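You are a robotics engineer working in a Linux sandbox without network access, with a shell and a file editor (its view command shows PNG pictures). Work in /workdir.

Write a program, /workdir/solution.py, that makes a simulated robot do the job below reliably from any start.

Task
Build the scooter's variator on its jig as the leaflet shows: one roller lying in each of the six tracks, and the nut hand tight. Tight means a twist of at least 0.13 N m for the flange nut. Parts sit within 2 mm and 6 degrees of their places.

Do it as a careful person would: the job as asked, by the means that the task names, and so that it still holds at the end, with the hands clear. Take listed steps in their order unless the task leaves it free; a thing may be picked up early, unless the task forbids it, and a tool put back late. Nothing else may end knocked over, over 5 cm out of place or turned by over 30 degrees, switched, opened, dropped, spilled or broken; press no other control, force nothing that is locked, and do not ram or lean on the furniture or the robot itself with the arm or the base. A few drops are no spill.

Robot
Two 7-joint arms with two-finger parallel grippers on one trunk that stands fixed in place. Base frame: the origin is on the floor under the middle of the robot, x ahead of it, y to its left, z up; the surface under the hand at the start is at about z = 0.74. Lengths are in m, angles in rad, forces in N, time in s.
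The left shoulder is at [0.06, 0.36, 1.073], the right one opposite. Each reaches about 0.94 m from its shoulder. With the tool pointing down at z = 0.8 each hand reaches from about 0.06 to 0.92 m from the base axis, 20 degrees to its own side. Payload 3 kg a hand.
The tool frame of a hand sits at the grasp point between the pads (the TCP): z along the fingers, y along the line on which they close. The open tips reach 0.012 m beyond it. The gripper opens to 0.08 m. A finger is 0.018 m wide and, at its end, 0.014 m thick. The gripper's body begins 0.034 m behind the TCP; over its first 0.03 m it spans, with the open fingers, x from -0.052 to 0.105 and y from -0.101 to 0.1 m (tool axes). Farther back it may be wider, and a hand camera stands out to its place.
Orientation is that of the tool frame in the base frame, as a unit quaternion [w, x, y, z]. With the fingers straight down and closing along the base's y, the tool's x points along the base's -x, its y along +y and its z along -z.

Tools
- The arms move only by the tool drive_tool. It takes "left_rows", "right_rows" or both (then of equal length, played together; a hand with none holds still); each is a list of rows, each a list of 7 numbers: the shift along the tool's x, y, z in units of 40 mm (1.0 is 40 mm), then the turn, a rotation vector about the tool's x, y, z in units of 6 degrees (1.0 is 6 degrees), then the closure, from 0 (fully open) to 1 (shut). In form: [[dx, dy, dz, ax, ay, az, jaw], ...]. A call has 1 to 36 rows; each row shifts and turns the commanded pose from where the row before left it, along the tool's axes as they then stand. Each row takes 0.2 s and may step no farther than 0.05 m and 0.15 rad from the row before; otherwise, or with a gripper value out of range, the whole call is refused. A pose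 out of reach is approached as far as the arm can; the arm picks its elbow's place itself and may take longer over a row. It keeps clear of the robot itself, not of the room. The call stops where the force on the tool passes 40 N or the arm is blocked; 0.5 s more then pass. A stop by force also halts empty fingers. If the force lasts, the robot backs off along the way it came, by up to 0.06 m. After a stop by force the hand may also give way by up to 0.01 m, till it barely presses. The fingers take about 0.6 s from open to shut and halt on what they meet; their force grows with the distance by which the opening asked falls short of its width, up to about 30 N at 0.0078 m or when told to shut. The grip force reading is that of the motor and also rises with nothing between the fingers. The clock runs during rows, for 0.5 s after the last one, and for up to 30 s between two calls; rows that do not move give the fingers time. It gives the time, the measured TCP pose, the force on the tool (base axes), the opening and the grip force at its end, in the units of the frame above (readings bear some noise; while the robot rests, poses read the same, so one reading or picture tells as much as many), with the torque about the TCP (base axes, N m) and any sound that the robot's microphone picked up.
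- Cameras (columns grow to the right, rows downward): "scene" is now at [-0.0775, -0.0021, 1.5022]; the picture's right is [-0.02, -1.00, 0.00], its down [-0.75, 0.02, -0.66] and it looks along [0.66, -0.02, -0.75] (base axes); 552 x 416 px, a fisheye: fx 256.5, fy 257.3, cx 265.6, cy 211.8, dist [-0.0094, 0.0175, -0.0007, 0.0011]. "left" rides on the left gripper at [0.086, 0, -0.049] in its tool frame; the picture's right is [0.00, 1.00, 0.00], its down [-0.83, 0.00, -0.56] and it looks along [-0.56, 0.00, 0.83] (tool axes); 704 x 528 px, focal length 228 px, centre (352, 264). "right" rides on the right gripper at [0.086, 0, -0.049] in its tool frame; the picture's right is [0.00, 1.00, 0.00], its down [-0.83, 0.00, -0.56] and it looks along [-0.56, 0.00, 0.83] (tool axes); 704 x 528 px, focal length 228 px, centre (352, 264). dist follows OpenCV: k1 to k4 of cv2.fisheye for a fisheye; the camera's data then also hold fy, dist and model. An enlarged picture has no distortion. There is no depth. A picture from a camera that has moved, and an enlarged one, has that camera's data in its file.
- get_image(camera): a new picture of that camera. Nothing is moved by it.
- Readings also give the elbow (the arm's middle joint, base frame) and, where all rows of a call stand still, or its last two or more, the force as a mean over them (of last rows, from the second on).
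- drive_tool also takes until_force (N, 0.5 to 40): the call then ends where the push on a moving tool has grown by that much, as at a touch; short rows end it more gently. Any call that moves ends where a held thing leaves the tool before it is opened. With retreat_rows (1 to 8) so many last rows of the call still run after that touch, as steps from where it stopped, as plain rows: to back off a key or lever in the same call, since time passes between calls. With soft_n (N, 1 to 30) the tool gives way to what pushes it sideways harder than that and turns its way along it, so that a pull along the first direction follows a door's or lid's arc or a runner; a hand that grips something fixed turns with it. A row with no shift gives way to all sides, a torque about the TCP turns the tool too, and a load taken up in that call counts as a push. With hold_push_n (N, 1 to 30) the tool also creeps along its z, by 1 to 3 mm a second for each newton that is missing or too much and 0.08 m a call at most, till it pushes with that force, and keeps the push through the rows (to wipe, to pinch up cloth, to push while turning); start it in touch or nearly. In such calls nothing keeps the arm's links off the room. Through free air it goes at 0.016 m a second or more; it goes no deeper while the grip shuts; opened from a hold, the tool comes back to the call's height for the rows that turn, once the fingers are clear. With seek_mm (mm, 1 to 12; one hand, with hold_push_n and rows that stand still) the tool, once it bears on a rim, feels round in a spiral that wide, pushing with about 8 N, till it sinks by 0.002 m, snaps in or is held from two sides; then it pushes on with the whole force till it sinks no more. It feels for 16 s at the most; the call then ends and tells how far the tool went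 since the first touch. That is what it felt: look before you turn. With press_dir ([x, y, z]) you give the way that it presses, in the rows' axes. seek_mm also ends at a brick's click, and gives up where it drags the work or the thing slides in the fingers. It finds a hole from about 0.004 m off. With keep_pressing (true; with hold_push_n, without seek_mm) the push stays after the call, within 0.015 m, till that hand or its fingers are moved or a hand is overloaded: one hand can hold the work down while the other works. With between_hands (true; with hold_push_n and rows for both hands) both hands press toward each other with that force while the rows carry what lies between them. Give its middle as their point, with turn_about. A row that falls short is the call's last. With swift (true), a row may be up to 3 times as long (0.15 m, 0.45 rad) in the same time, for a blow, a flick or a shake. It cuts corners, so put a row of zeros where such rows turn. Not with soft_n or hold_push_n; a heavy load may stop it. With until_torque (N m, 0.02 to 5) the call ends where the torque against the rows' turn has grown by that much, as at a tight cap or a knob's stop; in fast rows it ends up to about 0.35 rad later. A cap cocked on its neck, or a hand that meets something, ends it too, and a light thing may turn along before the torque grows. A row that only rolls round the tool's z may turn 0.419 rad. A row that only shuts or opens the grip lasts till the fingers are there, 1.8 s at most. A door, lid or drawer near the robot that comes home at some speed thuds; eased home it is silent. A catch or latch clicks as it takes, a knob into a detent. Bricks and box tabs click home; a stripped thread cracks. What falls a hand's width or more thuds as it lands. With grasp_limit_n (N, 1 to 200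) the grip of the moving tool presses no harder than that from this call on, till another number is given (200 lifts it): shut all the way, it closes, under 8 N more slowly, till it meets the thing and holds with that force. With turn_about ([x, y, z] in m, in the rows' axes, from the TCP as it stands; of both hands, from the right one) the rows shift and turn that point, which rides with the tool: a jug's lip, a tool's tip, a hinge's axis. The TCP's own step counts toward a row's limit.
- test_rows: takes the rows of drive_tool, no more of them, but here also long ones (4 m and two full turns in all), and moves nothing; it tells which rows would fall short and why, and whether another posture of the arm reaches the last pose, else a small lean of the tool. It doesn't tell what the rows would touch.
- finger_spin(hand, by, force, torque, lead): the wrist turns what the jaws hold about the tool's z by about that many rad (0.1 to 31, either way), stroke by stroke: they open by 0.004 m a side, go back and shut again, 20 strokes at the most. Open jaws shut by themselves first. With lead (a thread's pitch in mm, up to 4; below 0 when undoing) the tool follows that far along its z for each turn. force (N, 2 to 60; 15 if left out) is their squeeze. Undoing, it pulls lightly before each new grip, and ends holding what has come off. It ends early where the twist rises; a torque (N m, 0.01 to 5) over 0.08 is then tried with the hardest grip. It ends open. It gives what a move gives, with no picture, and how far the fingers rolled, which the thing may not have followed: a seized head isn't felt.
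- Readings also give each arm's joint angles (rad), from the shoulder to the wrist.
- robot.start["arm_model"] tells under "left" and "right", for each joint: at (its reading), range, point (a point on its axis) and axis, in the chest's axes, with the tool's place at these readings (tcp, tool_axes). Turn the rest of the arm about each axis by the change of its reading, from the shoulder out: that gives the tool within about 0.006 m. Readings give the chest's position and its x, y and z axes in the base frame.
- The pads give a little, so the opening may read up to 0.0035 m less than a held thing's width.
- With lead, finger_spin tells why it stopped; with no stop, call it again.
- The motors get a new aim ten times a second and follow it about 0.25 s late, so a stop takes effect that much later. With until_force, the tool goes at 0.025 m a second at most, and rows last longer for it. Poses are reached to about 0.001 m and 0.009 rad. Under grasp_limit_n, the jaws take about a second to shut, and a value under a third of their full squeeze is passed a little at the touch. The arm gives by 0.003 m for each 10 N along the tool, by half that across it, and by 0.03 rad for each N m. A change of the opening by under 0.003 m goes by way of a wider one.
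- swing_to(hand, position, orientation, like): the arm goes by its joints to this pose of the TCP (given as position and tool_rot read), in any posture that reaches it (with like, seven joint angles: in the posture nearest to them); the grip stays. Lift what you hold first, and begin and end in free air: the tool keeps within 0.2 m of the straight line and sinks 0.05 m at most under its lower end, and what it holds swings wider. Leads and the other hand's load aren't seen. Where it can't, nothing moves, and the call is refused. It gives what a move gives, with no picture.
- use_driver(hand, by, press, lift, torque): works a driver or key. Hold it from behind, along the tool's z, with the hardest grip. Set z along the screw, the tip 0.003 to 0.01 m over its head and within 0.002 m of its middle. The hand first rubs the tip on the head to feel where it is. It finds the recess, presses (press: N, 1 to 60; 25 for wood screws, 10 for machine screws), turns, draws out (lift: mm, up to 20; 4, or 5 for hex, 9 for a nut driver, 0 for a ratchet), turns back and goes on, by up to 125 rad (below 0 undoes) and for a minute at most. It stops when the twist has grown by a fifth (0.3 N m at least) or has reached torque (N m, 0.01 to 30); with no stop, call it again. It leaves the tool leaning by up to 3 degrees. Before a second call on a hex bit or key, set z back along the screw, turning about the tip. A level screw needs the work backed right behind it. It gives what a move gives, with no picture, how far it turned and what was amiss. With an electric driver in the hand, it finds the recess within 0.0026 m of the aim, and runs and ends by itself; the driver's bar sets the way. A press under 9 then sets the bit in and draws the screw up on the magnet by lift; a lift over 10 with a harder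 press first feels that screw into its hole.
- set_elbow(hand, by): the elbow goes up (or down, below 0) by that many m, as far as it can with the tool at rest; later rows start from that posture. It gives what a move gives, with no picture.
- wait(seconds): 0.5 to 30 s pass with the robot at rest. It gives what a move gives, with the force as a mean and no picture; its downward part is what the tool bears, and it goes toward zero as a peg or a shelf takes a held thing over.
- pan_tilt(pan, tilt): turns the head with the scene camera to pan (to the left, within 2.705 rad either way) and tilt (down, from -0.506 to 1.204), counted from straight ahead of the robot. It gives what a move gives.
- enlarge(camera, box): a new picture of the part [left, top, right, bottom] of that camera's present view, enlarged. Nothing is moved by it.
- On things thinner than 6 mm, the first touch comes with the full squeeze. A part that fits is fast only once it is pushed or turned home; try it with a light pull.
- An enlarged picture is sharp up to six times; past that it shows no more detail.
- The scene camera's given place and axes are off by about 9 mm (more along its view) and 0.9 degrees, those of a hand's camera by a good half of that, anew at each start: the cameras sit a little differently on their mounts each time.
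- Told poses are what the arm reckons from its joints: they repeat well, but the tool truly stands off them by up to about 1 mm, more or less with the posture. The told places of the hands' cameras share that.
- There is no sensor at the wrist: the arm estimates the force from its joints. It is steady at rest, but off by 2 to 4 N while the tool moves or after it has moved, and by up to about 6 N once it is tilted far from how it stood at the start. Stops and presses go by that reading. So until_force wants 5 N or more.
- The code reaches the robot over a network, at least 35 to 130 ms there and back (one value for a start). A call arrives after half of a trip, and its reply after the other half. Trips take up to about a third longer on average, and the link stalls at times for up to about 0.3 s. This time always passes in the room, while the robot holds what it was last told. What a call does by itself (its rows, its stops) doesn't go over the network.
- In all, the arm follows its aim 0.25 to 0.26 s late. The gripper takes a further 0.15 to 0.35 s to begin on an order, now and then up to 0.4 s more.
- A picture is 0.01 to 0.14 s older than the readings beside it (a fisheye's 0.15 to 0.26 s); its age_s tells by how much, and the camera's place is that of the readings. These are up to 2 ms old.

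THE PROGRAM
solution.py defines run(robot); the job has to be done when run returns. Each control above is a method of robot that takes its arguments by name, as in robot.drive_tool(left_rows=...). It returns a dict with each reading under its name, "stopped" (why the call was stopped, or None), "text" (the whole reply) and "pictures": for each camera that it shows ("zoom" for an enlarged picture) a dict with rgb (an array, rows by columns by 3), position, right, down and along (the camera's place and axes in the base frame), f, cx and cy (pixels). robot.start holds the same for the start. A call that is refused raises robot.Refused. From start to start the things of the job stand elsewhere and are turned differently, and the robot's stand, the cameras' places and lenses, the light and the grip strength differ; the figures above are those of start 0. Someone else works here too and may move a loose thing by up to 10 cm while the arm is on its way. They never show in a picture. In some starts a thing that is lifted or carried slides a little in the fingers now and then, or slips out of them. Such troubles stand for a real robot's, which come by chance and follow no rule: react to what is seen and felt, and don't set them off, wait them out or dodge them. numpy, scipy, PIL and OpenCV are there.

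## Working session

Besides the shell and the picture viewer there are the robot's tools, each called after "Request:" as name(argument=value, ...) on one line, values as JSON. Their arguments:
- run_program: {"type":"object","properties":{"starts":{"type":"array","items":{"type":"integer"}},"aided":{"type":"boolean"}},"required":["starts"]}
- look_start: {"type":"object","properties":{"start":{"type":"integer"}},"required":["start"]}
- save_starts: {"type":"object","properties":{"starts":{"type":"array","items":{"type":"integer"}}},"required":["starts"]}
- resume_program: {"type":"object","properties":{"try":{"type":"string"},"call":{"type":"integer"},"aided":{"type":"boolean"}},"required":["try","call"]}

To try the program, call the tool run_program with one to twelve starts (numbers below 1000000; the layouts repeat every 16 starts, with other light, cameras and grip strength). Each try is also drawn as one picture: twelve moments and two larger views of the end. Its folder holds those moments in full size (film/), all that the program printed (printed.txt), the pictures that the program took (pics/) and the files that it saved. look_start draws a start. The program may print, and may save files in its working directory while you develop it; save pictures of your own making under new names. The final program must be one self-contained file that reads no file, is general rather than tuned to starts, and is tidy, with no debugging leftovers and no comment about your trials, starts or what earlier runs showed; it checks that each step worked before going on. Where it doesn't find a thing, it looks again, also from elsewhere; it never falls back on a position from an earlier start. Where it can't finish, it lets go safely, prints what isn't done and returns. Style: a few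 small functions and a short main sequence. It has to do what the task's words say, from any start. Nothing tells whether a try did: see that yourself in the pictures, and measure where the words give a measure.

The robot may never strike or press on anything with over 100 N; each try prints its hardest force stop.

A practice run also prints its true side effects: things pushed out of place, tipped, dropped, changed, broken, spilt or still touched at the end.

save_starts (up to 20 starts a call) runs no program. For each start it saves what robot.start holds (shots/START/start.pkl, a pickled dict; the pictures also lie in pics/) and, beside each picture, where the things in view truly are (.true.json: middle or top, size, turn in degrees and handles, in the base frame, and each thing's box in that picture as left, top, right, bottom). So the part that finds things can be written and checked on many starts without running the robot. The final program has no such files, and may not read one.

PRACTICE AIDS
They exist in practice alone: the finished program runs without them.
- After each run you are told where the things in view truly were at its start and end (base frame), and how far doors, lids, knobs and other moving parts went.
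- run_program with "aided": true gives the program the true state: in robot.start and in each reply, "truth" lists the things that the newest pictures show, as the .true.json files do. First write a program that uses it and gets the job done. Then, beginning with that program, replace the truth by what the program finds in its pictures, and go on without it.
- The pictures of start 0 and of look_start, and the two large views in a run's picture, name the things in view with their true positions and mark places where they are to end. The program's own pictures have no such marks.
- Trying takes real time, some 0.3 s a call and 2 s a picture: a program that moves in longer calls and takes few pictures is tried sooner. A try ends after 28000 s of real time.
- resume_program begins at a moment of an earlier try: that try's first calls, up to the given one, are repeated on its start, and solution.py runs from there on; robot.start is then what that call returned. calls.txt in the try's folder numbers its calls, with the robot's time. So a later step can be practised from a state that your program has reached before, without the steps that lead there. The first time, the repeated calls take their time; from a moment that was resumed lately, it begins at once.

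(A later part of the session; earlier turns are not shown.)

Request:
run_program(starts=[140,141,142,143,156,157,158,159,145,149,154,148])

```text
start 140: the program ran to its end; ended at 1072 s after 510 calls; force stops 0; side effects: none; picture: runs/042_start140/film.png
truly, at the start (base frame, m): dark shim middle [0.68, 0.215, 0.763], turned -90.0 degrees; steel sleeve middle [0.782, 0.269, 0.754], turned -88.0 degrees; sliding sheave middle [0.78, 0.185, 0.772], turned -90.0 degrees; ramp plate middle [0.776, 0.05, 0.771], turned -90.0 degrees; bright washer middle [0.68, 0.085, 0.763], turned -90.0 degrees; roller weight middle [0.731, -0.482, 0.76], turned 103.0 degrees; roller weight middle [0.668, -0.206, 0.748], turned 142.0 degrees; roller weight middle [0.723, -0.4, 0.76], turned -105.0 degrees; roller weight middle [0.632, -0.377, 0.76], turned 99.0 degrees; roller weight middle [0.714, -0.292, 0.76], turned -40.0 degrees; roller weight middle [0.636, -0.545, 0.76], turned 136.0 degrees; guide bush middle [0.702, -0.167, 0.747], turned 65.0 degrees; guide bush middle [0.788, -0.421, 0.759], turned -25.0 degrees; guide bush middle [0.75, -0.446, 0.759], turned 78.0 degrees; flange nut middle [0.611, 0.166, 0.747], turned -61.0 degrees; sheave board middle [0.74, 0.115, 0.753], turned -90.0 degrees
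truly, at the end (base frame, m): dark shim middle [0.815, -0.16, 0.788], turned 6.0 degrees; steel sleeve middle [0.815, -0.16, 0.803], turned -155.0 degrees; sliding sheave middle [0.815, -0.16, 0.808], turned 150.0 degrees; ramp plate middle [0.811, -0.16, 0.823], turned -90.0 degrees; bright washer middle [0.815, -0.159, 0.831], turned -90.0 degrees; roller weight middle [0.796, -0.171, 0.807], turned -150.0 degrees; roller weight middle [0.815, -0.139, 0.807], turned 89.0 degrees; roller weight middle [0.815, -0.182, 0.807], turned 90.0 degrees; roller weight middle [0.834, -0.171, 0.807], turned 150.0 degrees; roller weight middle [0.796, -0.149, 0.807], turned 150.0 degrees; guide bush middle [0.782, -0.16, 0.821], turned 5.0 degrees; guide bush middle [0.832, -0.132, 0.821], turned 63.0 degrees; guide bush middle [0.831, -0.189, 0.821], turned 152.0 degrees; flange nut middle [0.815, -0.16, 0.839], turned -108.0 degrees; roller board middle [0.716, -0.431, 0.749], turned -92.0 degrees
sim 1071 real 1817 cpu 65 nudge-shim stage-sleeve stage-sheave turn turn turn turn turn [585 Setback: the roller has shifted in the fingers.] [589 Setback: the roller has slipped out of the fingers.] stage-roller nudge-plate turn turn turn

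start 141: the program ran to its end; ended at 1340 s after 685 calls; force stops 0; side effects: none; picture: runs/042_start141/film.png
truly, at the start (base frame, m): dark shim middle [0.73, 0.265, 0.763], turned -90.0 degrees; steel sleeve middle [0.66, 0.147, 0.75], turned -93.0 degrees; sliding sheave middle [0.735, 0.362, 0.759], turned -124.0 degrees; ramp plate middle [0.826, 0.1, 0.771], turned -90.0 degrees; bright washer middle [0.73, 0.135, 0.763], turned -90.0 degrees; roller weight middle [0.658, -0.518, 0.748], turned -18.0 degrees; roller weight middle [0.68, -0.372, 0.748], turned 67.0 degrees; roller weight middle [0.851, -0.36, 0.76], turned 134.0 degrees; roller weight middle [0.66, -0.115, 0.748], turned -47.0 degrees; roller weight middle [0.751, -0.446, 0.76], turned -167.0 degrees; roller weight middle [0.754, -0.203, 0.748], turned -13.0 degrees; guide bush middle [0.798, -0.505, 0.759], turned 25.0 degrees; guide bush middle [0.758, -0.498, 0.759], turned -63.0 degrees; guide bush middle [0.723, -0.168, 0.747], turned 120.0 degrees; flange nut middle [0.776, 0.2, 0.759], turned -112.0 degrees; sheave board middle [0.79, 0.165, 0.753], turned -90.0 degrees
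truly, at the end (base frame, m): dark shim middle [0.865, -0.11, 0.788], turned 161.0 degrees; steel sleeve middle [0.865, -0.11, 0.803], turned -143.0 degrees; sliding sheave middle [0.865, -0.11, 0.808], turned 151.0 degrees; ramp plate middle [0.861, -0.11, 0.823], turned -90.0 degrees; bright washer middle [0.865, -0.109, 0.831], turned -103.0 degrees; roller weight middle [0.865, -0.132, 0.807], turned -90.0 degrees; roller weight middle [0.884, -0.121, 0.807], turned -27.0 degrees; roller weight middle [0.883, -0.099, 0.807], turned -149.0 degrees; roller weight middle [0.847, -0.121, 0.807], turned -150.0 degrees; roller weight middle [0.846, -0.1, 0.807], turned 150.0 degrees; guide bush middle [0.881, -0.082, 0.821], turned -98.0 degrees; guide bush middle [0.881, -0.139, 0.821], turned 128.0 degrees; guide bush middle [0.832, -0.111, 0.821], turned -82.0 degrees; flange nut middle [0.865, -0.11, 0.839], turned -115.0 degrees
sim 1338 real 2552 cpu 103 stage-shim shove [229 Setback: something is in the way of the fingers at the steel sleeve.] shove stage-sheave [362 Setback: the sliding sheave has slipped out of the fingers.] stage-sheave turn turn turn turn turn stage-roller stage-plate turn turn turn turn turn stage-nut

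start 142: the program ran to its end; ended at 808 s after 432 calls; force stops 0; side effects: none; picture: runs/042_start142/film.png
truly, at the start (base frame, m): dark shim middle [0.58, 0.215, 0.763], turned -90.0 degrees; steel sleeve middle [0.519, -0.011, 0.754], turned -166.0 degrees; sliding sheave middle [0.68, 0.185, 0.772], turned -90.0 degrees; ramp plate middle [0.676, 0.05, 0.771], turned -90.0 degrees; bright washer middle [0.58, 0.085, 0.763], turned -90.0 degrees; roller weight middle [0.527, -0.522, 0.746], turned -112.0 degrees; roller weight middle [0.758, -0.284, 0.748], turned -106.0 degrees; roller weight middle [0.728, -0.49, 0.76], turned -143.0 degrees; roller weight middle [0.501, -0.396, 0.748], turned -147.0 degrees; roller weight middle [0.503, -0.254, 0.748], turned -122.0 degrees; roller weight middle [0.574, -0.394, 0.76], turned -36.0 degrees; guide bush middle [0.668, -0.316, 0.759], turned 166.0 degrees; guide bush middle [0.512, -0.314, 0.747], turned 60.0 degrees; guide bush middle [0.718, -0.605, 0.747], turned -11.0 degrees; flange nut middle [0.768, -0.026, 0.747], turned -132.0 degrees; roller board middle [0.64, -0.435, 0.749], turned -90.0 degrees
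truly, at the end (base frame, m): dark shim middle [0.715, -0.16, 0.788], turned 159.0 degrees; steel sleeve middle [0.715, -0.16, 0.803], turned -93.0 degrees; sliding sheave middle [0.715, -0.159, 0.808], turned 153.0 degrees; ramp plate middle [0.711, -0.16, 0.823], turned -88.0 degrees; bright washer middle [0.715, -0.159, 0.831], turned -131.0 degrees; roller weight middle [0.717, -0.181, 0.807], turned 94.0 degrees; roller weight middle [0.714, -0.138, 0.807], turned -87.0 degrees; roller weight middle [0.697, -0.171, 0.807], turned 35.0 degrees; roller weight middle [0.696, -0.15, 0.807], turned -26.0 degrees; roller weight middle [0.735, -0.169, 0.807], turned 153.0 degrees; roller weight middle [0.733, -0.147, 0.807], turned 34.0 degrees; guide bush middle [0.733, -0.187, 0.821], turned 133.0 degrees; guide bush middle [0.682, -0.161, 0.821], turned 77.0 degrees; guide bush middle [0.73, -0.13, 0.821], turned 24.0 degrees; flange nut middle [0.715, -0.16, 0.839], turned -155.0 degrees; roller board middle [0.64, -0.435, 0.749], turned -90.0 degrees
sim 806 real 1603 cpu 72 [169 Setback: the sliding sheave has slipped out of the fingers.] stage-roller turn stage-roller stage-roller nudge-bush turn

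start 143: the program ran to its end; ended at 999 s after 489 calls; force stops 0; side effects: none; picture: runs/042_start143/film.png
truly, at the start (base frame, m): dark shim middle [0.63, 0.365, 0.763], turned -90.0 degrees; steel sleeve middle [0.557, 0.416, 0.754], turned 13.0 degrees; sliding sheave middle [0.73, 0.335, 0.772], turned -90.0 degrees; ramp plate middle [0.726, 0.2, 0.771], turned -90.0 degrees; bright washer middle [0.63, 0.235, 0.763], turned -90.0 degrees; roller weight middle [0.554, -0.278, 0.748], turned 117.0 degrees; roller weight middle [0.709, -0.15, 0.76], turned -168.0 degrees; roller weight middle [0.817, -0.174, 0.748], turned 162.0 degrees; roller weight middle [0.655, 0.051, 0.748], turned 167.0 degrees; roller weight middle [0.737, -0.395, 0.76], turned 67.0 degrees; roller weight middle [0.661, -0.323, 0.76], turned 167.0 degrees; guide bush middle [0.595, -0.333, 0.759], turned 144.0 degrees; guide bush middle [0.551, -0.328, 0.747], turned -20.0 degrees; guide bush middle [0.644, -0.223, 0.759], turned 7.0 degrees; flange nut middle [0.618, 0.105, 0.747], turned -76.0 degrees; roller board middle [0.69, -0.285, 0.749], turned -90.0 degrees
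truly, at the end (base frame, m): dark shim middle [0.765, -0.009, 0.788], turned -159.0 degrees; steel sleeve middle [0.765, -0.01, 0.803], turned -65.0 degrees; sliding sheave middle [0.765, -0.01, 0.808], turned -90.0 degrees; ramp plate middle [0.767, -0.007, 0.823], turned 149.0 degrees; bright washer middle [0.765, -0.01, 0.831], turned 54.0 degrees; roller weight middle [0.746, -0.021, 0.807], turned -149.0 degrees; roller weight middle [0.765, -0.032, 0.807], turned 89.0 degrees; roller weight middle [0.746, 0.0, 0.807], turned -30.0 degrees; roller weight middle [0.783, -0.021, 0.807], turned 150.0 degrees; roller weight middle [0.765, 0.011, 0.807], turned 90.0 degrees; roller weight middle [0.784, 0.0, 0.807], turned 31.0 degrees; guide bush middle [0.732, -0.01, 0.821], turned 155.0 degrees; guide bush middle [0.781, -0.039, 0.821], turned 124.0 degrees; guide bush middle [0.782, 0.018, 0.821], turned 174.0 degrees; flange nut middle [0.765, -0.01, 0.839], turned -151.0 degrees; roller board middle [0.69, -0.285, 0.749], turned -90.0 degrees
sim 998 real 1752 cpu 74 nudge-shim nudge-sleeve [182 Setback: the sliding sheave has slipped out of the fingers.] turn stage-roller turn stage-roller nudge-bush nudge-bush turn

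start 156: the program ran to its end; ended at 972 s after 490 calls; force stops 0; side effects: none; picture: runs/042_start156/film.png
truly, at the start (base frame, m): dark shim middle [0.68, 0.215, 0.763], turned -90.0 degrees; steel sleeve middle [0.782, 0.269, 0.754], turned -88.0 degrees; sliding sheave middle [0.78, 0.185, 0.772], turned -90.0 degrees; ramp plate middle [0.776, 0.05, 0.771], turned -90.0 degrees; bright washer middle [0.68, 0.085, 0.763], turned -90.0 degrees; roller weight middle [0.731, -0.482, 0.76], turned 103.0 degrees; roller weight middle [0.668, -0.206, 0.748], turned 142.0 degrees; roller weight middle [0.723, -0.4, 0.76], turned -105.0 degrees; roller weight middle [0.632, -0.377, 0.76], turned 99.0 degrees; roller weight middle [0.714, -0.292, 0.76], turned -40.0 degrees; roller weight middle [0.636, -0.545, 0.76], turned 136.0 degrees; guide bush middle [0.702, -0.167, 0.747], turned 65.0 degrees; guide bush middle [0.788, -0.421, 0.759], turned -25.0 degrees; guide bush middle [0.75, -0.446, 0.759], turned 78.0 degrees; flange nut middle [0.611, 0.166, 0.747], turned -61.0 degrees; sheave board middle [0.74, 0.115, 0.753], turned -90.0 degrees
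truly, at the end (base frame, m): dark shim middle [0.815, -0.16, 0.788], turned -38.0 degrees; steel sleeve middle [0.815, -0.16, 0.803], turned 126.0 degrees; sliding sheave middle [0.815, -0.16, 0.808], turned 32.0 degrees; ramp plate middle [0.811, -0.16, 0.823], turned -89.0 degrees; bright washer middle [0.815, -0.159, 0.831], turned -154.0 degrees; roller weight middle [0.834, -0.17, 0.807], turned -29.0 degrees; roller weight middle [0.815, -0.139, 0.807], turned -89.0 degrees; roller weight middle [0.797, -0.172, 0.807], turned 32.0 degrees; roller weight middle [0.797, -0.15, 0.807], turned 150.0 degrees; roller weight middle [0.816, -0.182, 0.807], turned -89.0 degrees; guide bush middle [0.833, -0.188, 0.821], turned -123.0 degrees; guide bush middle [0.831, -0.131, 0.821], turned 6.0 degrees; guide bush middle [0.782, -0.161, 0.821], turned 86.0 degrees; flange nut middle [0.815, -0.16, 0.839], turned -100.0 degrees; roller board middle [0.716, -0.431, 0.749], turned -92.0 degrees
sim 971 real 1719 cpu 66 stage-sleeve stage-sheave turn turn turn turn [730 Setback: the bright washer has slipped out of the fingers.] [768 Setback: the fingers missed the bright washer.]

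start 157: the program ran to its end; ended at 1226 s after 658 calls; force stops 0; side effects: none; picture: runs/042_start157/film.png
truly, at the start (base frame, m): dark shim middle [0.73, 0.265, 0.763], turned -90.0 degrees; steel sleeve middle [0.66, 0.147, 0.75], turned -93.0 degrees; sliding sheave middle [0.735, 0.362, 0.759], turned -124.0 degrees; ramp plate middle [0.826, 0.1, 0.771], turned -90.0 degrees; bright washer middle [0.73, 0.135, 0.763], turned -90.0 degrees; roller weight middle [0.658, -0.518, 0.748], turned -18.0 degrees; roller weight middle [0.68, -0.372, 0.748], turned 67.0 degrees; roller weight middle [0.851, -0.36, 0.76], turned 134.0 degrees; roller weight middle [0.66, -0.115, 0.748], turned -47.0 degrees; roller weight middle [0.751, -0.446, 0.76], turned -166.0 degrees; roller weight middle [0.754, -0.203, 0.748], turned -13.0 degrees; guide bush middle [0.798, -0.505, 0.759], turned 25.0 degrees; guide bush middle [0.758, -0.498, 0.759], turned -63.0 degrees; guide bush middle [0.723, -0.168, 0.747], turned 120.0 degrees; flange nut middle [0.776, 0.2, 0.759], turned -112.0 degrees; sheave board middle [0.79, 0.165, 0.753], turned -90.0 degrees
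truly, at the end (base frame, m): dark shim middle [0.865, -0.109, 0.788], turned 58.0 degrees; steel sleeve middle [0.865, -0.109, 0.803], turned -137.0 degrees; sliding sheave middle [0.865, -0.11, 0.808], turned -90.0 degrees; ramp plate middle [0.867, -0.113, 0.823], turned 29.0 degrees; bright washer middle [0.865, -0.109, 0.831], turned -111.0 degrees; roller weight middle [0.865, -0.131, 0.807], turned 91.0 degrees; roller weight middle [0.865, -0.088, 0.807], turned -90.0 degrees; roller weight middle [0.883, -0.099, 0.807], turned -150.0 degrees; roller weight middle [0.883, -0.12, 0.807], turned 151.0 degrees; roller weight middle [0.846, -0.121, 0.807], turned -150.0 degrees; roller weight middle [0.846, -0.099, 0.807], turned 152.0 degrees; guide bush middle [0.832, -0.109, 0.821], turned 105.0 degrees; guide bush middle [0.881, -0.138, 0.821], turned 5.0 degrees; guide bush middle [0.882, -0.081, 0.821], turned -179.0 degrees; flange nut middle [0.865, -0.109, 0.839], turned -126.0 degrees
sim 1225 real 2365 cpu 71 stage-shim [170 Setback: the steel sleeve has slipped out of the fingers.] stage-sheave [253 Setback: the sliding sheave has slipped out of the fingers.] stage-sheave turn turn turn turn stage-roller stage-plate nudge-plate turn nudge-bush turn turn turn turn turn stage-nut

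start 158: the program ran to its end; ended at 756 s after 403 calls; force stops 0; side effects: none; picture: runs/042_start158/film.png
truly, at the start (base frame, m): dark shim middle [0.58, 0.215, 0.763], turned -90.0 degrees; steel sleeve middle [0.519, -0.011, 0.754], turned -166.0 degrees; sliding sheave middle [0.68, 0.185, 0.772], turned -90.0 degrees; ramp plate middle [0.676, 0.05, 0.771], turned -90.0 degrees; bright washer middle [0.58, 0.085, 0.763], turned -90.0 degrees; roller weight middle [0.527, -0.522, 0.746], turned -112.0 degrees; roller weight middle [0.758, -0.284, 0.748], turned -106.0 degrees; roller weight middle [0.728, -0.49, 0.76], turned -143.0 degrees; roller weight middle [0.501, -0.396, 0.748], turned -147.0 degrees; roller weight middle [0.503, -0.254, 0.748], turned -122.0 degrees; roller weight middle [0.574, -0.394, 0.76], turned -36.0 degrees; guide bush middle [0.668, -0.316, 0.759], turned 166.0 degrees; guide bush middle [0.512, -0.314, 0.747], turned 60.0 degrees; guide bush middle [0.718, -0.605, 0.747], turned -11.0 degrees; flange nut middle [0.768, -0.026, 0.747], turned -132.0 degrees; roller board middle [0.64, -0.435, 0.749], turned -90.0 degrees
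truly, at the end (base frame, m): dark shim middle [0.715, -0.16, 0.788], turned 48.0 degrees; steel sleeve middle [0.715, -0.159, 0.803], turned -180.0 degrees; sliding sheave middle [0.714, -0.159, 0.808], turned 151.0 degrees; ramp plate middle [0.711, -0.16, 0.823], turned -89.0 degrees; bright washer middle [0.715, -0.159, 0.831], turned -131.0 degrees; roller weight middle [0.696, -0.171, 0.807], turned 31.0 degrees; roller weight middle [0.714, -0.181, 0.807], turned 89.0 degrees; roller weight middle [0.713, -0.138, 0.807], turned 92.0 degrees; roller weight middle [0.732, -0.148, 0.807], turned -149.0 degrees; roller weight middle [0.695, -0.149, 0.807], turned -29.0 degrees; roller weight middle [0.733, -0.17, 0.807], turned -29.0 degrees; guide bush middle [0.73, -0.131, 0.821], turned 176.0 degrees; guide bush middle [0.731, -0.188, 0.821], turned 120.0 degrees; guide bush middle [0.681, -0.16, 0.821], turned 21.0 degrees; flange nut middle [0.715, -0.16, 0.839], turned -149.0 degrees; roller board middle [0.64, -0.435, 0.749], turned -90.0 degrees
sim 755 real 1447 cpu 71 stage-roller turn stage-roller stage-roller turn turn

start 159: the program ran to its end; ended at 935 s after 455 calls; force stops 0; side effects: none; picture: runs/042_start159/film.png
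truly, at the start (base frame, m): dark shim middle [0.63, 0.365, 0.763], turned -90.0 degrees; steel sleeve middle [0.557, 0.416, 0.754], turned 13.0 degrees; sliding sheave middle [0.73, 0.335, 0.772], turned -90.0 degrees; ramp plate middle [0.726, 0.2, 0.771], turned -90.0 degrees; bright washer middle [0.63, 0.235, 0.763], turned -90.0 degrees; roller weight middle [0.554, -0.278, 0.748], turned 117.0 degrees; roller weight middle [0.709, -0.15, 0.76], turned -168.0 degrees; roller weight middle [0.817, -0.174, 0.748], turned 162.0 degrees; roller weight middle [0.655, 0.051, 0.748], turned 167.0 degrees; roller weight middle [0.737, -0.395, 0.76], turned 67.0 degrees; roller weight middle [0.661, -0.323, 0.76], turned 167.0 degrees; guide bush middle [0.595, -0.333, 0.759], turned 144.0 degrees; guide bush middle [0.551, -0.328, 0.747], turned -20.0 degrees; guide bush middle [0.644, -0.223, 0.759], turned 7.0 degrees; flange nut middle [0.618, 0.105, 0.747], turned -76.0 degrees; sheave board middle [0.69, 0.265, 0.753], turned -90.0 degrees
truly, at the end (base frame, m): dark shim middle [0.765, -0.01, 0.788], turned -155.0 degrees; steel sleeve middle [0.765, -0.01, 0.803], turned -61.0 degrees; sliding sheave middle [0.764, -0.01, 0.808], turned -91.0 degrees; ramp plate middle [0.767, -0.006, 0.823], turned 149.0 degrees; bright washer middle [0.765, -0.01, 0.831], turned 90.0 degrees; roller weight middle [0.745, -0.021, 0.807], turned -148.0 degrees; roller weight middle [0.764, -0.031, 0.807], turned 90.0 degrees; roller weight middle [0.745, 0.001, 0.807], turned -30.0 degrees; roller weight middle [0.783, -0.021, 0.807], turned 150.0 degrees; roller weight middle [0.764, 0.012, 0.807], turned 90.0 degrees; roller weight middle [0.783, 0.001, 0.807],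 turned 29.0 degrees; guide bush middle [0.78, -0.039, 0.821], turned -81.0 degrees; guide bush middle [0.781, 0.018, 0.821], turned 160.0 degrees; guide bush middle [0.731, -0.009, 0.821], turned 50.0 degrees; flange nut middle [0.765, -0.01, 0.839], turned 178.0 degrees; roller board middle [0.69, -0.285, 0.749], turned -90.0 degrees
sim 934 real 1551 cpu 68 nudge-shim nudge-sleeve turn stage-roller turn stage-roller turn turn turn

start 145: the program ran to its end; ended at 1112 s after 497 calls; force stops 0; side effects: none; picture: runs/042_start145/film.png
truly, at the start (base frame, m): dark shim middle [0.63, 0.365, 0.763], turned -90.0 degrees; steel sleeve middle [0.733, 0.404, 0.766], turned 103.0 degrees; sliding sheave middle [0.73, 0.335, 0.772], turned -90.0 degrees; ramp plate middle [0.726, 0.2, 0.771], turned -90.0 degrees; bright washer middle [0.63, 0.235, 0.763], turned -90.0 degrees; roller weight middle [0.644, -0.29, 0.76], turned 129.0 degrees; roller weight middle [0.72, -0.257, 0.76], turned 50.0 degrees; roller weight middle [0.617, -0.44, 0.746], turned 150.0 degrees; roller weight middle [0.579, -0.274, 0.746], turned -98.0 degrees; roller weight middle [0.571, -0.29, 0.746], turned -118.0 degrees; roller weight middle [0.807, -0.167, 0.748], turned 134.0 degrees; guide bush middle [0.628, 0.002, 0.747], turned -99.0 degrees; guide bush middle [0.692, -0.171, 0.759], turned -84.0 degrees; guide bush middle [0.638, -0.051, 0.747], turned 93.0 degrees; flange nut middle [0.57, 0.18, 0.747], turned -168.0 degrees; roller board middle [0.69, -0.285, 0.749], turned -90.0 degrees
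truly, at the end (base frame, m): dark shim middle [0.765, -0.009, 0.788], turned -110.0 degrees; steel sleeve middle [0.765, -0.01, 0.803], turned 145.0 degrees; sliding sheave middle [0.765, -0.009, 0.808], turned -87.0 degrees; ramp plate middle [0.767, -0.006, 0.823], turned 153.0 degrees; bright washer middle [0.765, -0.009, 0.831], turned 150.0 degrees; roller weight middle [0.783, 0.002, 0.807], turned 33.0 degrees; roller weight middle [0.766, -0.031, 0.807], turned -87.0 degrees; roller weight middle [0.747, -0.021, 0.807], turned 33.0 degrees; roller weight middle [0.746, 0.0, 0.807], turned -27.0 degrees; roller weight middle [0.764, 0.012, 0.807], turned 92.0 degrees; roller weight middle [0.784, -0.019, 0.807], turned -26.0 degrees; guide bush middle [0.732, -0.011, 0.821], turned -119.0 degrees; guide bush middle [0.783, -0.037, 0.821], turned 9.0 degrees; guide bush middle [0.78, 0.02, 0.821], turned 37.0 degrees; flange nut middle [0.765, -0.01, 0.839], turned 159.0 degrees; roller board middle [0.69, -0.285, 0.749], turned -90.0 degrees
sim 1110 real 1813 cpu 84 stage-roller turn turn shove stage-roller turn turn stage-roller nudge-bush turn

start 149: the program ran to its end; ended at 874 s after 413 calls; force stops 0; side effects: none; picture: runs/042_start149/film.png
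truly, at the start (base frame, m): dark shim middle [0.576, 0.369, 0.763], turned -95.0 degrees; steel sleeve middle [0.664, 0.109, 0.754], turned -98.0 degrees; sliding sheave middle [0.566, 0.456, 0.759], turned 163.0 degrees; ramp plate middle [0.658, 0.197, 0.77], turned -95.0 degrees; bright washer middle [0.565, 0.239, 0.763], turned -95.0 degrees; roller weight middle [0.618, -0.02, 0.748], turned -26.0 degrees; roller weight middle [0.549, -0.372, 0.76], turned -48.0 degrees; roller weight middle [0.648, -0.349, 0.76], turned 177.0 degrees; roller weight middle [0.75, -0.216, 0.748], turned -153.0 degrees; roller weight middle [0.507, -0.226, 0.748], turned 8.0 degrees; roller weight middle [0.71, -0.422, 0.76], turned 6.0 degrees; guide bush middle [0.493, -0.269, 0.747], turned 57.0 degrees; guide bush middle [0.499, -0.005, 0.747], turned -47.0 degrees; guide bush middle [0.507, -0.378, 0.747], turned -116.0 degrees; flange nut middle [0.705, 0.414, 0.75], turned 176.0 degrees; sheave board middle [0.627, 0.264, 0.753], turned -95.0 degrees
truly, at the end (base frame, m): dark shim middle [0.715, -0.01, 0.788], turned 149.0 degrees; steel sleeve middle [0.715, -0.01, 0.803], turned -84.0 degrees; sliding sheave middle [0.715, -0.009, 0.808], turned 153.0 degrees; ramp plate middle [0.711, -0.01, 0.823], turned -87.0 degrees; bright washer middle [0.715, -0.009, 0.831], turned -174.0 degrees; roller weight middle [0.696, 0.001, 0.807], turned 151.0 degrees; roller weight middle [0.717, -0.031, 0.807], turned 95.0 degrees; roller weight middle [0.697, -0.021, 0.807], turned -147.0 degrees; guide bush middle [0.73, 0.02, 0.821], turned 26.0 degrees; guide bush middle [0.682, -0.011, 0.821], turned -18.0 degrees; guide bush middle [0.733, -0.037, 0.821], turned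 -7.0 degrees; flange nut middle [0.715, -0.01, 0.839], turned 165.0 degrees; roller board middle [0.64, -0.285, 0.749], turned -90.0 degrees; sheave board middle [0.627, 0.264, 0.753], turned -95.0 degrees
sim 872 real 1517 cpu 97 stage-roller shove stage-roller turn stage-nut

start 154: the program ran to its end; ended at 1088 s after 523 calls; force stops 0; side effects: none; picture: runs/042_start154/film.png
truly, at the start (base frame, m): dark shim middle [0.658, 0.253, 0.763], turned -90.0 degrees; steel sleeve middle [0.656, -0.039, 0.754], turned -22.0 degrees; sliding sheave middle [0.758, 0.222, 0.771], turned -90.0 degrees; ramp plate middle [0.753, 0.087, 0.77], turned -90.0 degrees; bright washer middle [0.657, 0.123, 0.763], turned -90.0 degrees; roller weight middle [0.628, -0.294, 0.746], turned -90.0 degrees; roller weight middle [0.861, -0.31, 0.748], turned 160.0 degrees; roller weight middle [0.758, -0.513, 0.76], turned -51.0 degrees; roller weight middle [0.821, -0.233, 0.748], turned 73.0 degrees; roller weight middle [0.669, -0.423, 0.76], turned -180.0 degrees; roller weight middle [0.601, -0.268, 0.748], turned -130.0 degrees; guide bush middle [0.898, -0.285, 0.747], turned 82.0 degrees; guide bush middle [0.716, -0.17, 0.747], turned -95.0 degrees; guide bush middle [0.626, -0.404, 0.747], turned 68.0 degrees; flange nut middle [0.635, -0.148, 0.747], turned -137.0 degrees; sheave board middle [0.718, 0.152, 0.753], turned -90.0 degrees
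truly, at the end (base frame, m): dark shim middle [0.815, -0.11, 0.788], turned 54.0 degrees; steel sleeve middle [0.815, -0.109, 0.803], turned -56.0 degrees; sliding sheave middle [0.815, -0.109, 0.808], turned -86.0 degrees; ramp plate middle [0.811, -0.11, 0.823], turned -87.0 degrees; bright washer middle [0.815, -0.109, 0.831], turned -74.0 degrees; roller weight middle [0.797, -0.121, 0.807], turned -145.0 degrees; roller weight middle [0.796, -0.1, 0.807], turned 155.0 degrees; roller weight middle [0.817, -0.13, 0.807], turned -86.0 degrees; roller weight middle [0.833, -0.097, 0.807], turned -146.0 degrees; roller weight middle [0.814, -0.087, 0.807], turned 93.0 degrees; roller weight middle [0.834, -0.119, 0.807], turned 153.0 degrees; guide bush middle [0.83, -0.08, 0.821], turned 46.0 degrees; guide bush middle [0.782, -0.111, 0.821], turned -91.0 degrees; guide bush middle [0.833, -0.136, 0.821], turned -125.0 degrees; flange nut middle [0.815, -0.11, 0.839], turned 39.0 degrees; roller board middle [0.74, -0.385, 0.749], turned -90.0 degrees
sim 1087 real 1876 cpu 71 nudge-sleeve stage-sheave turn [305 Setback: the roller has slipped out of the fingers.] turn stage-roller turn stage-roller turn turn shove stage-roller nudge-bush turn turn [909 Setback: the flange nut has slipped out of the fingers.]

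start 148: the program ran to its end; ended at 1220 s after 577 calls; force stops 0; side effects: none; picture: runs/042_start148/film.png
truly, at the start (base frame, m): dark shim middle [0.68, 0.415, 0.763], turned -90.0 degrees; steel sleeve middle [0.618, 0.254, 0.754], turned 94.0 degrees; sliding sheave middle [0.76, 0.488, 0.762], turned -100.0 degrees; ramp plate middle [0.776, 0.25, 0.771], turned -90.0 degrees; bright washer middle [0.68, 0.285, 0.763], turned -90.0 degrees; roller weight middle [0.756, -0.41, 0.748], turned -109.0 degrees; roller weight middle [0.604, -0.093, 0.748], turned 36.0 degrees; roller weight middle [0.771, -0.372, 0.76], turned -8.0 degrees; roller weight middle [0.658, -0.132, 0.76], turned -46.0 degrees; roller weight middle [0.658, -0.023, 0.748], turned 7.0 degrees; roller weight middle [0.713, -0.08, 0.748], turned -18.0 degrees; guide bush middle [0.595, -0.256, 0.747], turned 14.0 degrees; guide bush middle [0.711, -0.118, 0.759], turned -139.0 degrees; guide bush middle [0.791, -0.06, 0.747], turned -172.0 degrees; flange nut middle [0.61, -0.012, 0.747], turned 0.0 degrees; roller board middle [0.74, -0.235, 0.749], turned -90.0 degrees
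truly, at the end (base frame, m): dark shim middle [0.815, 0.04, 0.788], turned -73.0 degrees; steel sleeve middle [0.815, 0.041, 0.803], turned 115.0 degrees; sliding sheave middle [0.815, 0.041, 0.808], turned 32.0 degrees; ramp plate middle [0.811, 0.041, 0.823], turned -88.0 degrees; bright washer middle [0.814, 0.04, 0.831], turned 113.0 degrees; roller weight middle [0.797, 0.029, 0.807], turned 32.0 degrees; roller weight middle [0.834, 0.031, 0.807], turned -27.0 degrees; roller weight middle [0.796, 0.051, 0.807], turned -27.0 degrees; roller weight middle [0.833, 0.053, 0.807], turned -147.0 degrees; roller weight middle [0.814, 0.063, 0.807], turned 93.0 degrees; roller weight middle [0.816, 0.02, 0.807], turned -86.0 degrees; guide bush middle [0.83, 0.07, 0.821], turned -22.0 degrees; guide bush middle [0.782, 0.04, 0.821], turned -120.0 degrees; guide bush middle [0.832, 0.013, 0.821], turned -170.0 degrees; flange nut middle [0.815, 0.04, 0.839], turned -172.0 degrees; sheave board middle [0.74, 0.315, 0.753], turned -90.0 degrees
sim 1218 real 2460 cpu 110 turn turn turn stage-roller stage-bush nudge-bush turn turn stage-bush stage-bush turn turn
```

```bash
cd /workdir && cat src/[1-8]_*.py > solution.py && python3 -m py_compile solution.py && wc -l solution.py && grep -n -i -E "debug|trial|truth|open\(|imwrite|\.save|start [0-9]|run [0-9]|log\(" solution.py; python3 -m pyflakes solution.py 2>&1 | head; sed -n 1,330p solution.py
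```

```text
1645 solution.py
319:        red, green, blue = np.moveaxis(np.log((colours + 1.0) / self.white), -1, 0)
python3.13: No module named pyflakes
"""Builds the scooter's variator on its jig, in the order of the leaflet.

Lengths are in mm and angles in degrees, except where the robot is spoken to.
A pose is a 4 x 4 matrix. A part's frame has its origin in the middle of the
face that is down when it is built in, and its z along its axis.
"""
import contextlib
import functools
import itertools
from typing import NamedTuple

import cv2
import numpy as np
from scipy.optimize import least_squares
from scipy.spatial.transform import Rotation

X, Y, Z = np.eye(3)
inv, norm = np.linalg.inv, np.linalg.norm
TABLE = 740.0


class Mishap(Exception):
    """A step went wrong, and may be tried again."""


# ------------------------------------------------------------------ geometry

def turn(vector):
    """The pose that turns about a vector by its length in degrees."""
    T = np.eye(4)
    T[:3, :3] = cv2.Rodrigues(np.radians(np.asarray(vector, float)))[0]
    return T


def shift(vector):
    T = np.eye(4)
    T[:3, 3] = vector
    return T


def placed(T, point):
    """T's orientation at another point."""
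    return shift(np.asarray(point) - T[:3, 3]) @ T


def raised(T, height):
    return shift(Z * height) @ T


def spun(T, period, step):
    """A pose turned about its own axis in steps, through a period."""
    return [T @ turn(Z * angle) for angle in np.arange(0, max(period, 1), step)]


def apply(T, points):
    """Points moved by a pose, or by each of a stack of poses."""
    moved = np.asarray(points) @ np.swapaxes(T[..., :3, :3], -1, -2)
    return moved + (T[:3, 3] if T.ndim == 2 else T[..., None, :3, 3])


def lattice(xs, ys, zs):
    return np.array(list(itertools.product(xs, ys, zs)), float)


def unit(v):
    return v / np.maximum(norm(v, axis=-1, keepdims=True), 1e-12)


def dot(a, b):
    return (a * b).sum(axis=-1)


def polar(radius, angle, z=0.0):
    a = np.radians(angle)
    return np.stack(np.broadcast_arrays(radius * np.cos(a), radius * np.sin(a), z), -1)


def bearing(v):
    return np.degrees(np.arctan2(v[..., 1], v[..., 0]))


def wrap(angle, period=360.0):
    return (angle + period / 2) % period - period / 2


def angle_between(a, b):
    return np.degrees(np.arctan2(norm(np.cross(a, b), axis=-1), dot(a, b)))


def swing(a, b):
    """The shortest turn that takes direction a to direction b."""
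    return turn(unit(np.cross(a, b)) * angle_between(a, b))


def turn_vector(T):
    return np.degrees(Rotation.from_matrix(T[:3, :3]).as_rotvec())


# --------------------------------------------------------------- part shapes

def circle(radius, z, centre=(0, 0, 0), corners=48):
    return polar(radius, np.linspace(0, 360, corners + 1), z) + centre


def rectangle(x0, x1, y, z):
    return np.array([(x0, -y, z), (x1, -y, z), (x1, y, z), (x0, y, z), (x0, -y, z)])


def strokes(lines, spacing):
    """Evenly spaced points on polylines, and the lines' directions there."""
    points, directions = [np.zeros((0, 3))], [np.zeros((0, 3))]
    for line in lines:
        steps = np.diff(np.asarray(line, float), axis=0)
        ends = np.cumsum(norm(steps, axis=1))
        count = max(1, round(ends[-1] / spacing))
        at = (np.arange(count) + 0.5) * ends[-1] / count
        k = np.searchsorted(ends, at)
        points.append(np.asarray(line)[k + 1] - unit(steps[k]) * (ends[k] - at)[:, None])
        directions.append(unit(steps[k]))
    return np.vstack(points), np.vstack(directions)


class Block(NamedTuple):
    """An obstacle: an upright cylinder, tube or box on the floor of a frame."""
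    top: float
    radius: float = 0.0
    bore: float = -np.inf
    half: tuple = (0.0, 0.0)
    frame: np.ndarray = np.eye(4)

    def moved(self, T):
        return self._replace(frame=T @ self.frame)

    @property
    def summit(self):
        x, y, z, foot = self.frame[2]
        return foot + max(z, 0) * self.top + np.hypot(x, y) * (self.radius + norm(self.half))

    def distance(self, points):
        q = apply(inv(self.frame), points)
        x, y = np.abs(q[..., 0]) - self.half[0], np.abs(q[..., 1]) - self.half[1]
        out = np.hypot(np.maximum(x, 0), np.maximum(y, 0)) + np.minimum(np.maximum(x, y), 0)
        return np.maximum(np.maximum(out - self.radius, self.bore - out), np.maximum(q[..., 2] - self.top, -q[..., 2]))


def box(x0, x1, y0, y1, top):
    return Block(top, half=((x1 - x0) / 2, (y1 - y0) / 2), frame=shift(((x0 + x1) / 2, (y0 + y1) / 2, 0)))


class Shape:
    """A turned body, given by its section (radius, height), and further edges on it.

    rings: the section's corners that show as edges (all if left out);
    posts: upright cylinders (centre, radius, foot, top);
    grain: the size of the features that a search needs;
    period: its symmetry about the axis (0 if round); reversible: alike from both ends;
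    topples: it may also be found on its side or its head;
    blocks: the room it takes, beginning with the piece that is gripped.
    """

    def __init__(self, name, tint, section, rings=None, lines=(), posts=(), grain=0.6, period=0,
                 reversible=False, topples=False, blocks=None):
        self.name, self.tint, self.grain, self.period, self.topples = name, np.array(tint), grain, period, topples
        self.radius, self.height = np.max(section, axis=0)
        self.section, self.middle = np.array(section), Z * self.height / 2
        self.corners = np.vstack([circle(self.radius, z, corners=8) for z in (0, self.height)])
        self.blocks = blocks or [Block(self.height, self.radius)]
        rings = section if rings is None else rings
        lines = [circle(r, z) for r, z in rings if r > 0] + list(lines)
        self.points, self.directions = strokes(lines, 2.5 * grain)
        self.posts = list(posts) + [(np.zeros(3), r, z0, z1) for (r, z0), (r1, z1) in zip(rings, rings[1:])
                                    if r == r1 and z1 > z0 + 3]
        solid = np.zeros((round(self.height * 10) + 3, round(self.radius * 10) + 3), np.uint8)
        cv2.fillPoly(solid, [np.round(np.array(section) * 10).astype(np.int32) + (0, 1)], 1)
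        self.solid = cv2.erode(solid, np.ones((3, 3))) > 0
        flip = shift(Z * self.height) @ turn(X * 180)
        lying = shift(Z * self.radius) @ turn(Y * 90) @ shift(-self.middle)
        self.likenesses = np.array([T for end in [np.eye(4), flip][:1 + reversible]
                                    for T in spun(end, 360, period or 15)])
        step = 15 if period < 120 else 600 / self.radius / (period / 60)
        self.rests = [spun(np.eye(4), period, step)]
        if topples:
            self.rests.append([turn(Z * a) @ T for a in range(0, 180 if reversible else 360, 15)
                               for T in spun(lying, period, 20)])
        if topples and not reversible:
            self.rests.append(spun(flip, period, step))

    def resting(self, spot, tilt, yaw):
        """The pose, tilted from upright, in which it stands just over a spot."""
        T = turn(Z * yaw) @ turn(Y * tilt) @ shift(-self.middle)
        lowest = (self.section @ (-abs(T[2, 0]), T[2, 2])).min() + T[2, 3]
        return shift(spot + Z * (0.5 - lowest)) @ T

    def contains(self, points):
        rows, columns = self.solid.shape
        r = np.minimum(np.hypot(points[..., 0], points[..., 1]) * 10 + 0.5, columns - 1)
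        z = np.clip(points[..., 2] * 10 + 1.5, 0, rows - 1)
        return self.solid[z.astype(int), r.astype(int)]

    def edges(self, eye):
        """The edge points, and their directions, that show from a point in its frame."""
        points, directions = [self.points], [self.directions]
        for centre, radius, foot, top in self.posts:
            away = np.hypot(*(eye - centre)[:2])
            if away > 1.5 * radius:
                sides = bearing(eye - centre) + np.degrees(np.arccos(radius / away)) * np.array([-1, 1])
                heights = np.arange(foot + self.grain, top, 2 * self.grain)
                points.append(centre + polar(radius, sides[:, None], heights).reshape(-1, 3))
                directions.append(np.tile(Z, (len(points[-1]), 1)))
        points, directions = np.vstack(points), np.vstack(directions)
        sight = points[:, None] + unit(eye - points)[:, None] * SIGHT_STEPS
        shows = ~self.contains(sight).any(axis=1)
        return points[shows], directions[shows]


def ring_section(inner, outer, height, bevel_in, bevel_out):
    return [(inner + bevel_in, 0), (outer - bevel_out, 0), (outer, bevel_out),
            (outer, height - bevel_out), (outer - bevel_out, height), (inner + bevel_in, height),
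            (inner, height - bevel_in), (inner, bevel_in)]


def plate_outline():
    angles = np.arange(0, 361, 4)
    radii = np.interp(np.abs(wrap(angles, 120)), [0, 22, 28, 36, 44, 52, 60],
                      [42.5, 42.5, 41, 36.7, 33, 30.5, 29.6])
    return polar(radii, angles, 2)


SIGHT_STEPS = np.geomspace(0.3, 40, 14)[:, None]
PINS = polar(33, np.array([0, 120, 240]))
TRACKS = np.arange(30, 360, 60)

# Tints: how much redder than blue, how much greener than both, and the leeway in each.
GREY, BLUE, YELLOW = (-0.1, -0.02, 0.22, 0.09), (-0.87, -0.02, 0.35, 0.15), (0.69, 0.21, 0.2, 0.1)
WOOD, RED = (0.36, 0.04, 0.15, 0.1), (0.7, -0.31, 0.45, 0.22)

SHIM = Shape("dark shim", GREY, ring_section(7, 13.5, 2, 0.35, 0.4), reversible=True)
WASHER = Shape("bright washer", GREY, ring_section(5.4, 11, 2.5, 0.4, 0.4), reversible=True)
SLEEVE = Shape("steel sleeve", GREY, ring_section(6.7, 10, 28, 0.8, 0.42), reversible=True, topples=True)
ROLLER = Shape("roller", BLUE, ring_section(2.9, 8, 13, 0, 0.75)[:-2], lines=[circle(5.7, 0), circle(5.7, 13)],
               reversible=True, topples=True)
BUSH = Shape("guide bush", GREY, [(3.7, 0), (4.45, 0), (4.9, 0.45), (4.9, 5.45), (7.75, 5.45), (7.75, 14.6),
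                                  (7.35, 15), (3.7, 15), (3.15, 14.45), (3.15, 0.55)], topples=True)
NUT = Shape("flange nut", GREY, [(5.3, 0), (11.5, 0), (11.5, 1.6), (9.5, 1.6), (9.5, 14), (5.3, 14)],
            rings=[(5.25, 0), (11.5, 0.33), (11.5, 1.57), (5.27, 14)],
            lines=[circle(10.97, 14, corners=6)] + [polar(10.97, a, np.array([2, 14])) for a in range(0, 360, 60)],
            period=60, topples=True, blocks=[Block(14, 11), Block(1.6, 11.5)])
PLATE = Shape("ramp plate", YELLOW, [(6.8, 0), (29, 0), (29, 2), (12.8, 2), (12.8, 12.3), (7.6, 12.7), (6.8, 11.8)],
              rings=[(12.8, 2.1), (12.8, 12.3), (7.6, 12.7), (6.8, 11.8)],
              lines=[plate_outline()] + [circle(5.3, 2, pin) for pin in PINS],
              grain=1, period=120, blocks=[Block(12.7, 12.8), Block(2, 42.5)])
SHEAVE = Shape("sliding sheave", GREY, [(10.3, 0), (14, 0), (45, 7.4), (45, 26), (42, 26), (42, 17.8),
                                        (13.5, 17.8), (13.5, 25.5), (10.3, 25.5)],
               rings=[(45, 7.4), (45, 26), (41.9, 26), (13.5, 25.5), (10.9, 25.5)],
               lines=[circle(2, 38.6, pin) for pin in PINS]
               + [apply(turn(Z * a), [(15, y, 17.8), (40, y, 17.8)]) for a in TRACKS for y in (-7.15, 7.15)],
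               posts=[(pin, 2.9, 24, 38) for pin in PINS], grain=1, period=120,
               blocks=[Block(25.5, 13.5), Block(17.8, 45), Block(26, 45, 42)]
               + [Block(38.6, 2.9, frame=shift(pin)) for pin in PINS])
PIN = Shape("pin", GREY, [(0, 29), (2.9, 29), (2.9, 37.7), (2, 38.6), (0, 38.6)])
JIG = Shape("jig", RED, [(0, 36), (45, 36), (45, 39), (6.4, 48.5), (6.4, 88.5), (5, 90), (5, 102.5),
                         (4, 102.5), (4, 104.5), (0, 104.5)],
            rings=[(45, 39), (4, 104.5)], posts=[(np.zeros(3), 6.4, 50, 88)],
            lines=[rectangle(-70.6, -57.3, 50.1, 14.2), circle(4, 104.5), circle(4, 104.5)]
            + [circle(4.5, 16.2, (x, y, 0)) for x in (-63, 63) for y in (-78.1, 78.1)], grain=1.2, period=360,
            blocks=[box(-75, 75, -90, 90, 14.2), Block(47, 47), Block(89, 6.4), Block(104.5, 5)])
BOARD = Shape("board", WOOD, [(0, 0), (100, 0), (100, 12), (0, 12)], rings=[], lines=[rectangle(-100, 100, 140, 12)],
              grain=2.5, period=180, blocks=[box(-100, 100, -140, 140, 12)])


# -------------------------------------------------------------------- vision

class View:
    """A picture of a hand camera, with the poses of the camera and the tool."""

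    def __init__(self, picture, tool, mount, gap, white):
        self.rgb, self.focal, self.white = picture["rgb"], picture["f"], white
        self.centre = np.array([picture["cx"], picture["cy"]]) - 0.5
        self.tool, self.camera, self.gap = tool, tool @ mount, gap
        self.eye = self.camera[:3, 3]
        self.levels, self.screens = {}, []  # screens: blocks that may hide what is looked for

    def pixels(self, points):
        q = (points - self.eye) @ self.camera[:3, :3]
        return q[..., :2] / np.maximum(q[..., 2:], 1) * self.focal + self.centre

    def on_level(self, pixels, z):
        """The points at height z that show at some pixels."""
        rays = (pixels - self.centre) / self.focal @ self.camera[:3, :2].T + self.camera[:3, 2]
        return self.eye + rays * (z - self.eye[2]) / np.minimum(rays[..., 2:], -1e-3)

    def scale(self, point):
        """Pixels to the mm at a point."""
        return self.focal / ((point - self.eye) @ self.camera[:3, 2])

    def shows(self, points):
        """Which points are in the picture and not behind the hand."""
        uv = self.pixels(points)
        shown = ((uv > 2) & (uv < np.array(self.rgb.shape[1::-1]) - 3)).all(axis=-1)
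        here, eye = apply(inv(self.tool), points), apply(inv(self.tool), self.eye)
        for x in (-9.5, 0, 9.5):
            part = (x - here[..., 0]) / (eye[0] - here[..., 0])
            y, z = np.moveaxis(here + (eye - here) * part[..., None], -1, 0)[1:]
            y = np.abs(y) - self.gap / 2 - np.clip(-7 - z, 0, 17) * 0.6
            shown &= ~((part > 0) & (part < 1) & ((z < -32) | ((z < 12.5) & (y > -0.3) & (y < 15.5))))
        return shown

    def sees(self, points):
        """Which points are shown, and not behind a screen either."""
        sight = points[:, None] + unit(self.eye - points)[:, None] * np.arange(1.5, 60, 2)[:, None]
        return np.all([self.shows(points)] + [block.distance(sight).min(axis=1) > 0 for block in self.screens], axis=0)

    def colours(self, points):
        uv = self.pixels(points).astype(np.float32)[None]
        return cv2.remap(self.rgb, uv, None, cv2.INTER_LINEAR, borderMode=cv2.BORDER_REPLICATE)[0]

    def tinted(self, colours, tint):
        """Which colours have a tint, by the light that makes the label white."""
        red, green, blue = np.moveaxis(np.log((colours + 1.0) / self.white), -1, 0)
        return np.hypot((red - blue - tint[0]) / tint[2], (green - (red + blue) / 2 - tint[1]) / tint[3]) < 1

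    def patches(self, tint, size, least, region, known=(), level=TABLE + 12):
        """Yields the pixels, fullest first, where a tint fills a least share of a square this many mm wide.

        known: bodies (sets of points) to leave out; the caller may add to them on the way."""
        colours = cv2.resize(self.rgb, None, fx=0.25, fy=0.25, interpolation=cv2.INTER_AREA)
        pixels = np.moveaxis(np.indices(colours.shape[:2])[::-1], 0, -1) * 4 + 1.5
        inside = region(self.on_level(pixels, level)) & region(self.on_level(pixels, level - 10))
        mask = np.float32(self.tinted(colours, tint) & inside)
        width = int(size * self.scale(self.on_level(pixels.mean(axis=(0, 1)), level - 12)) / 8) * 2 + 1
```

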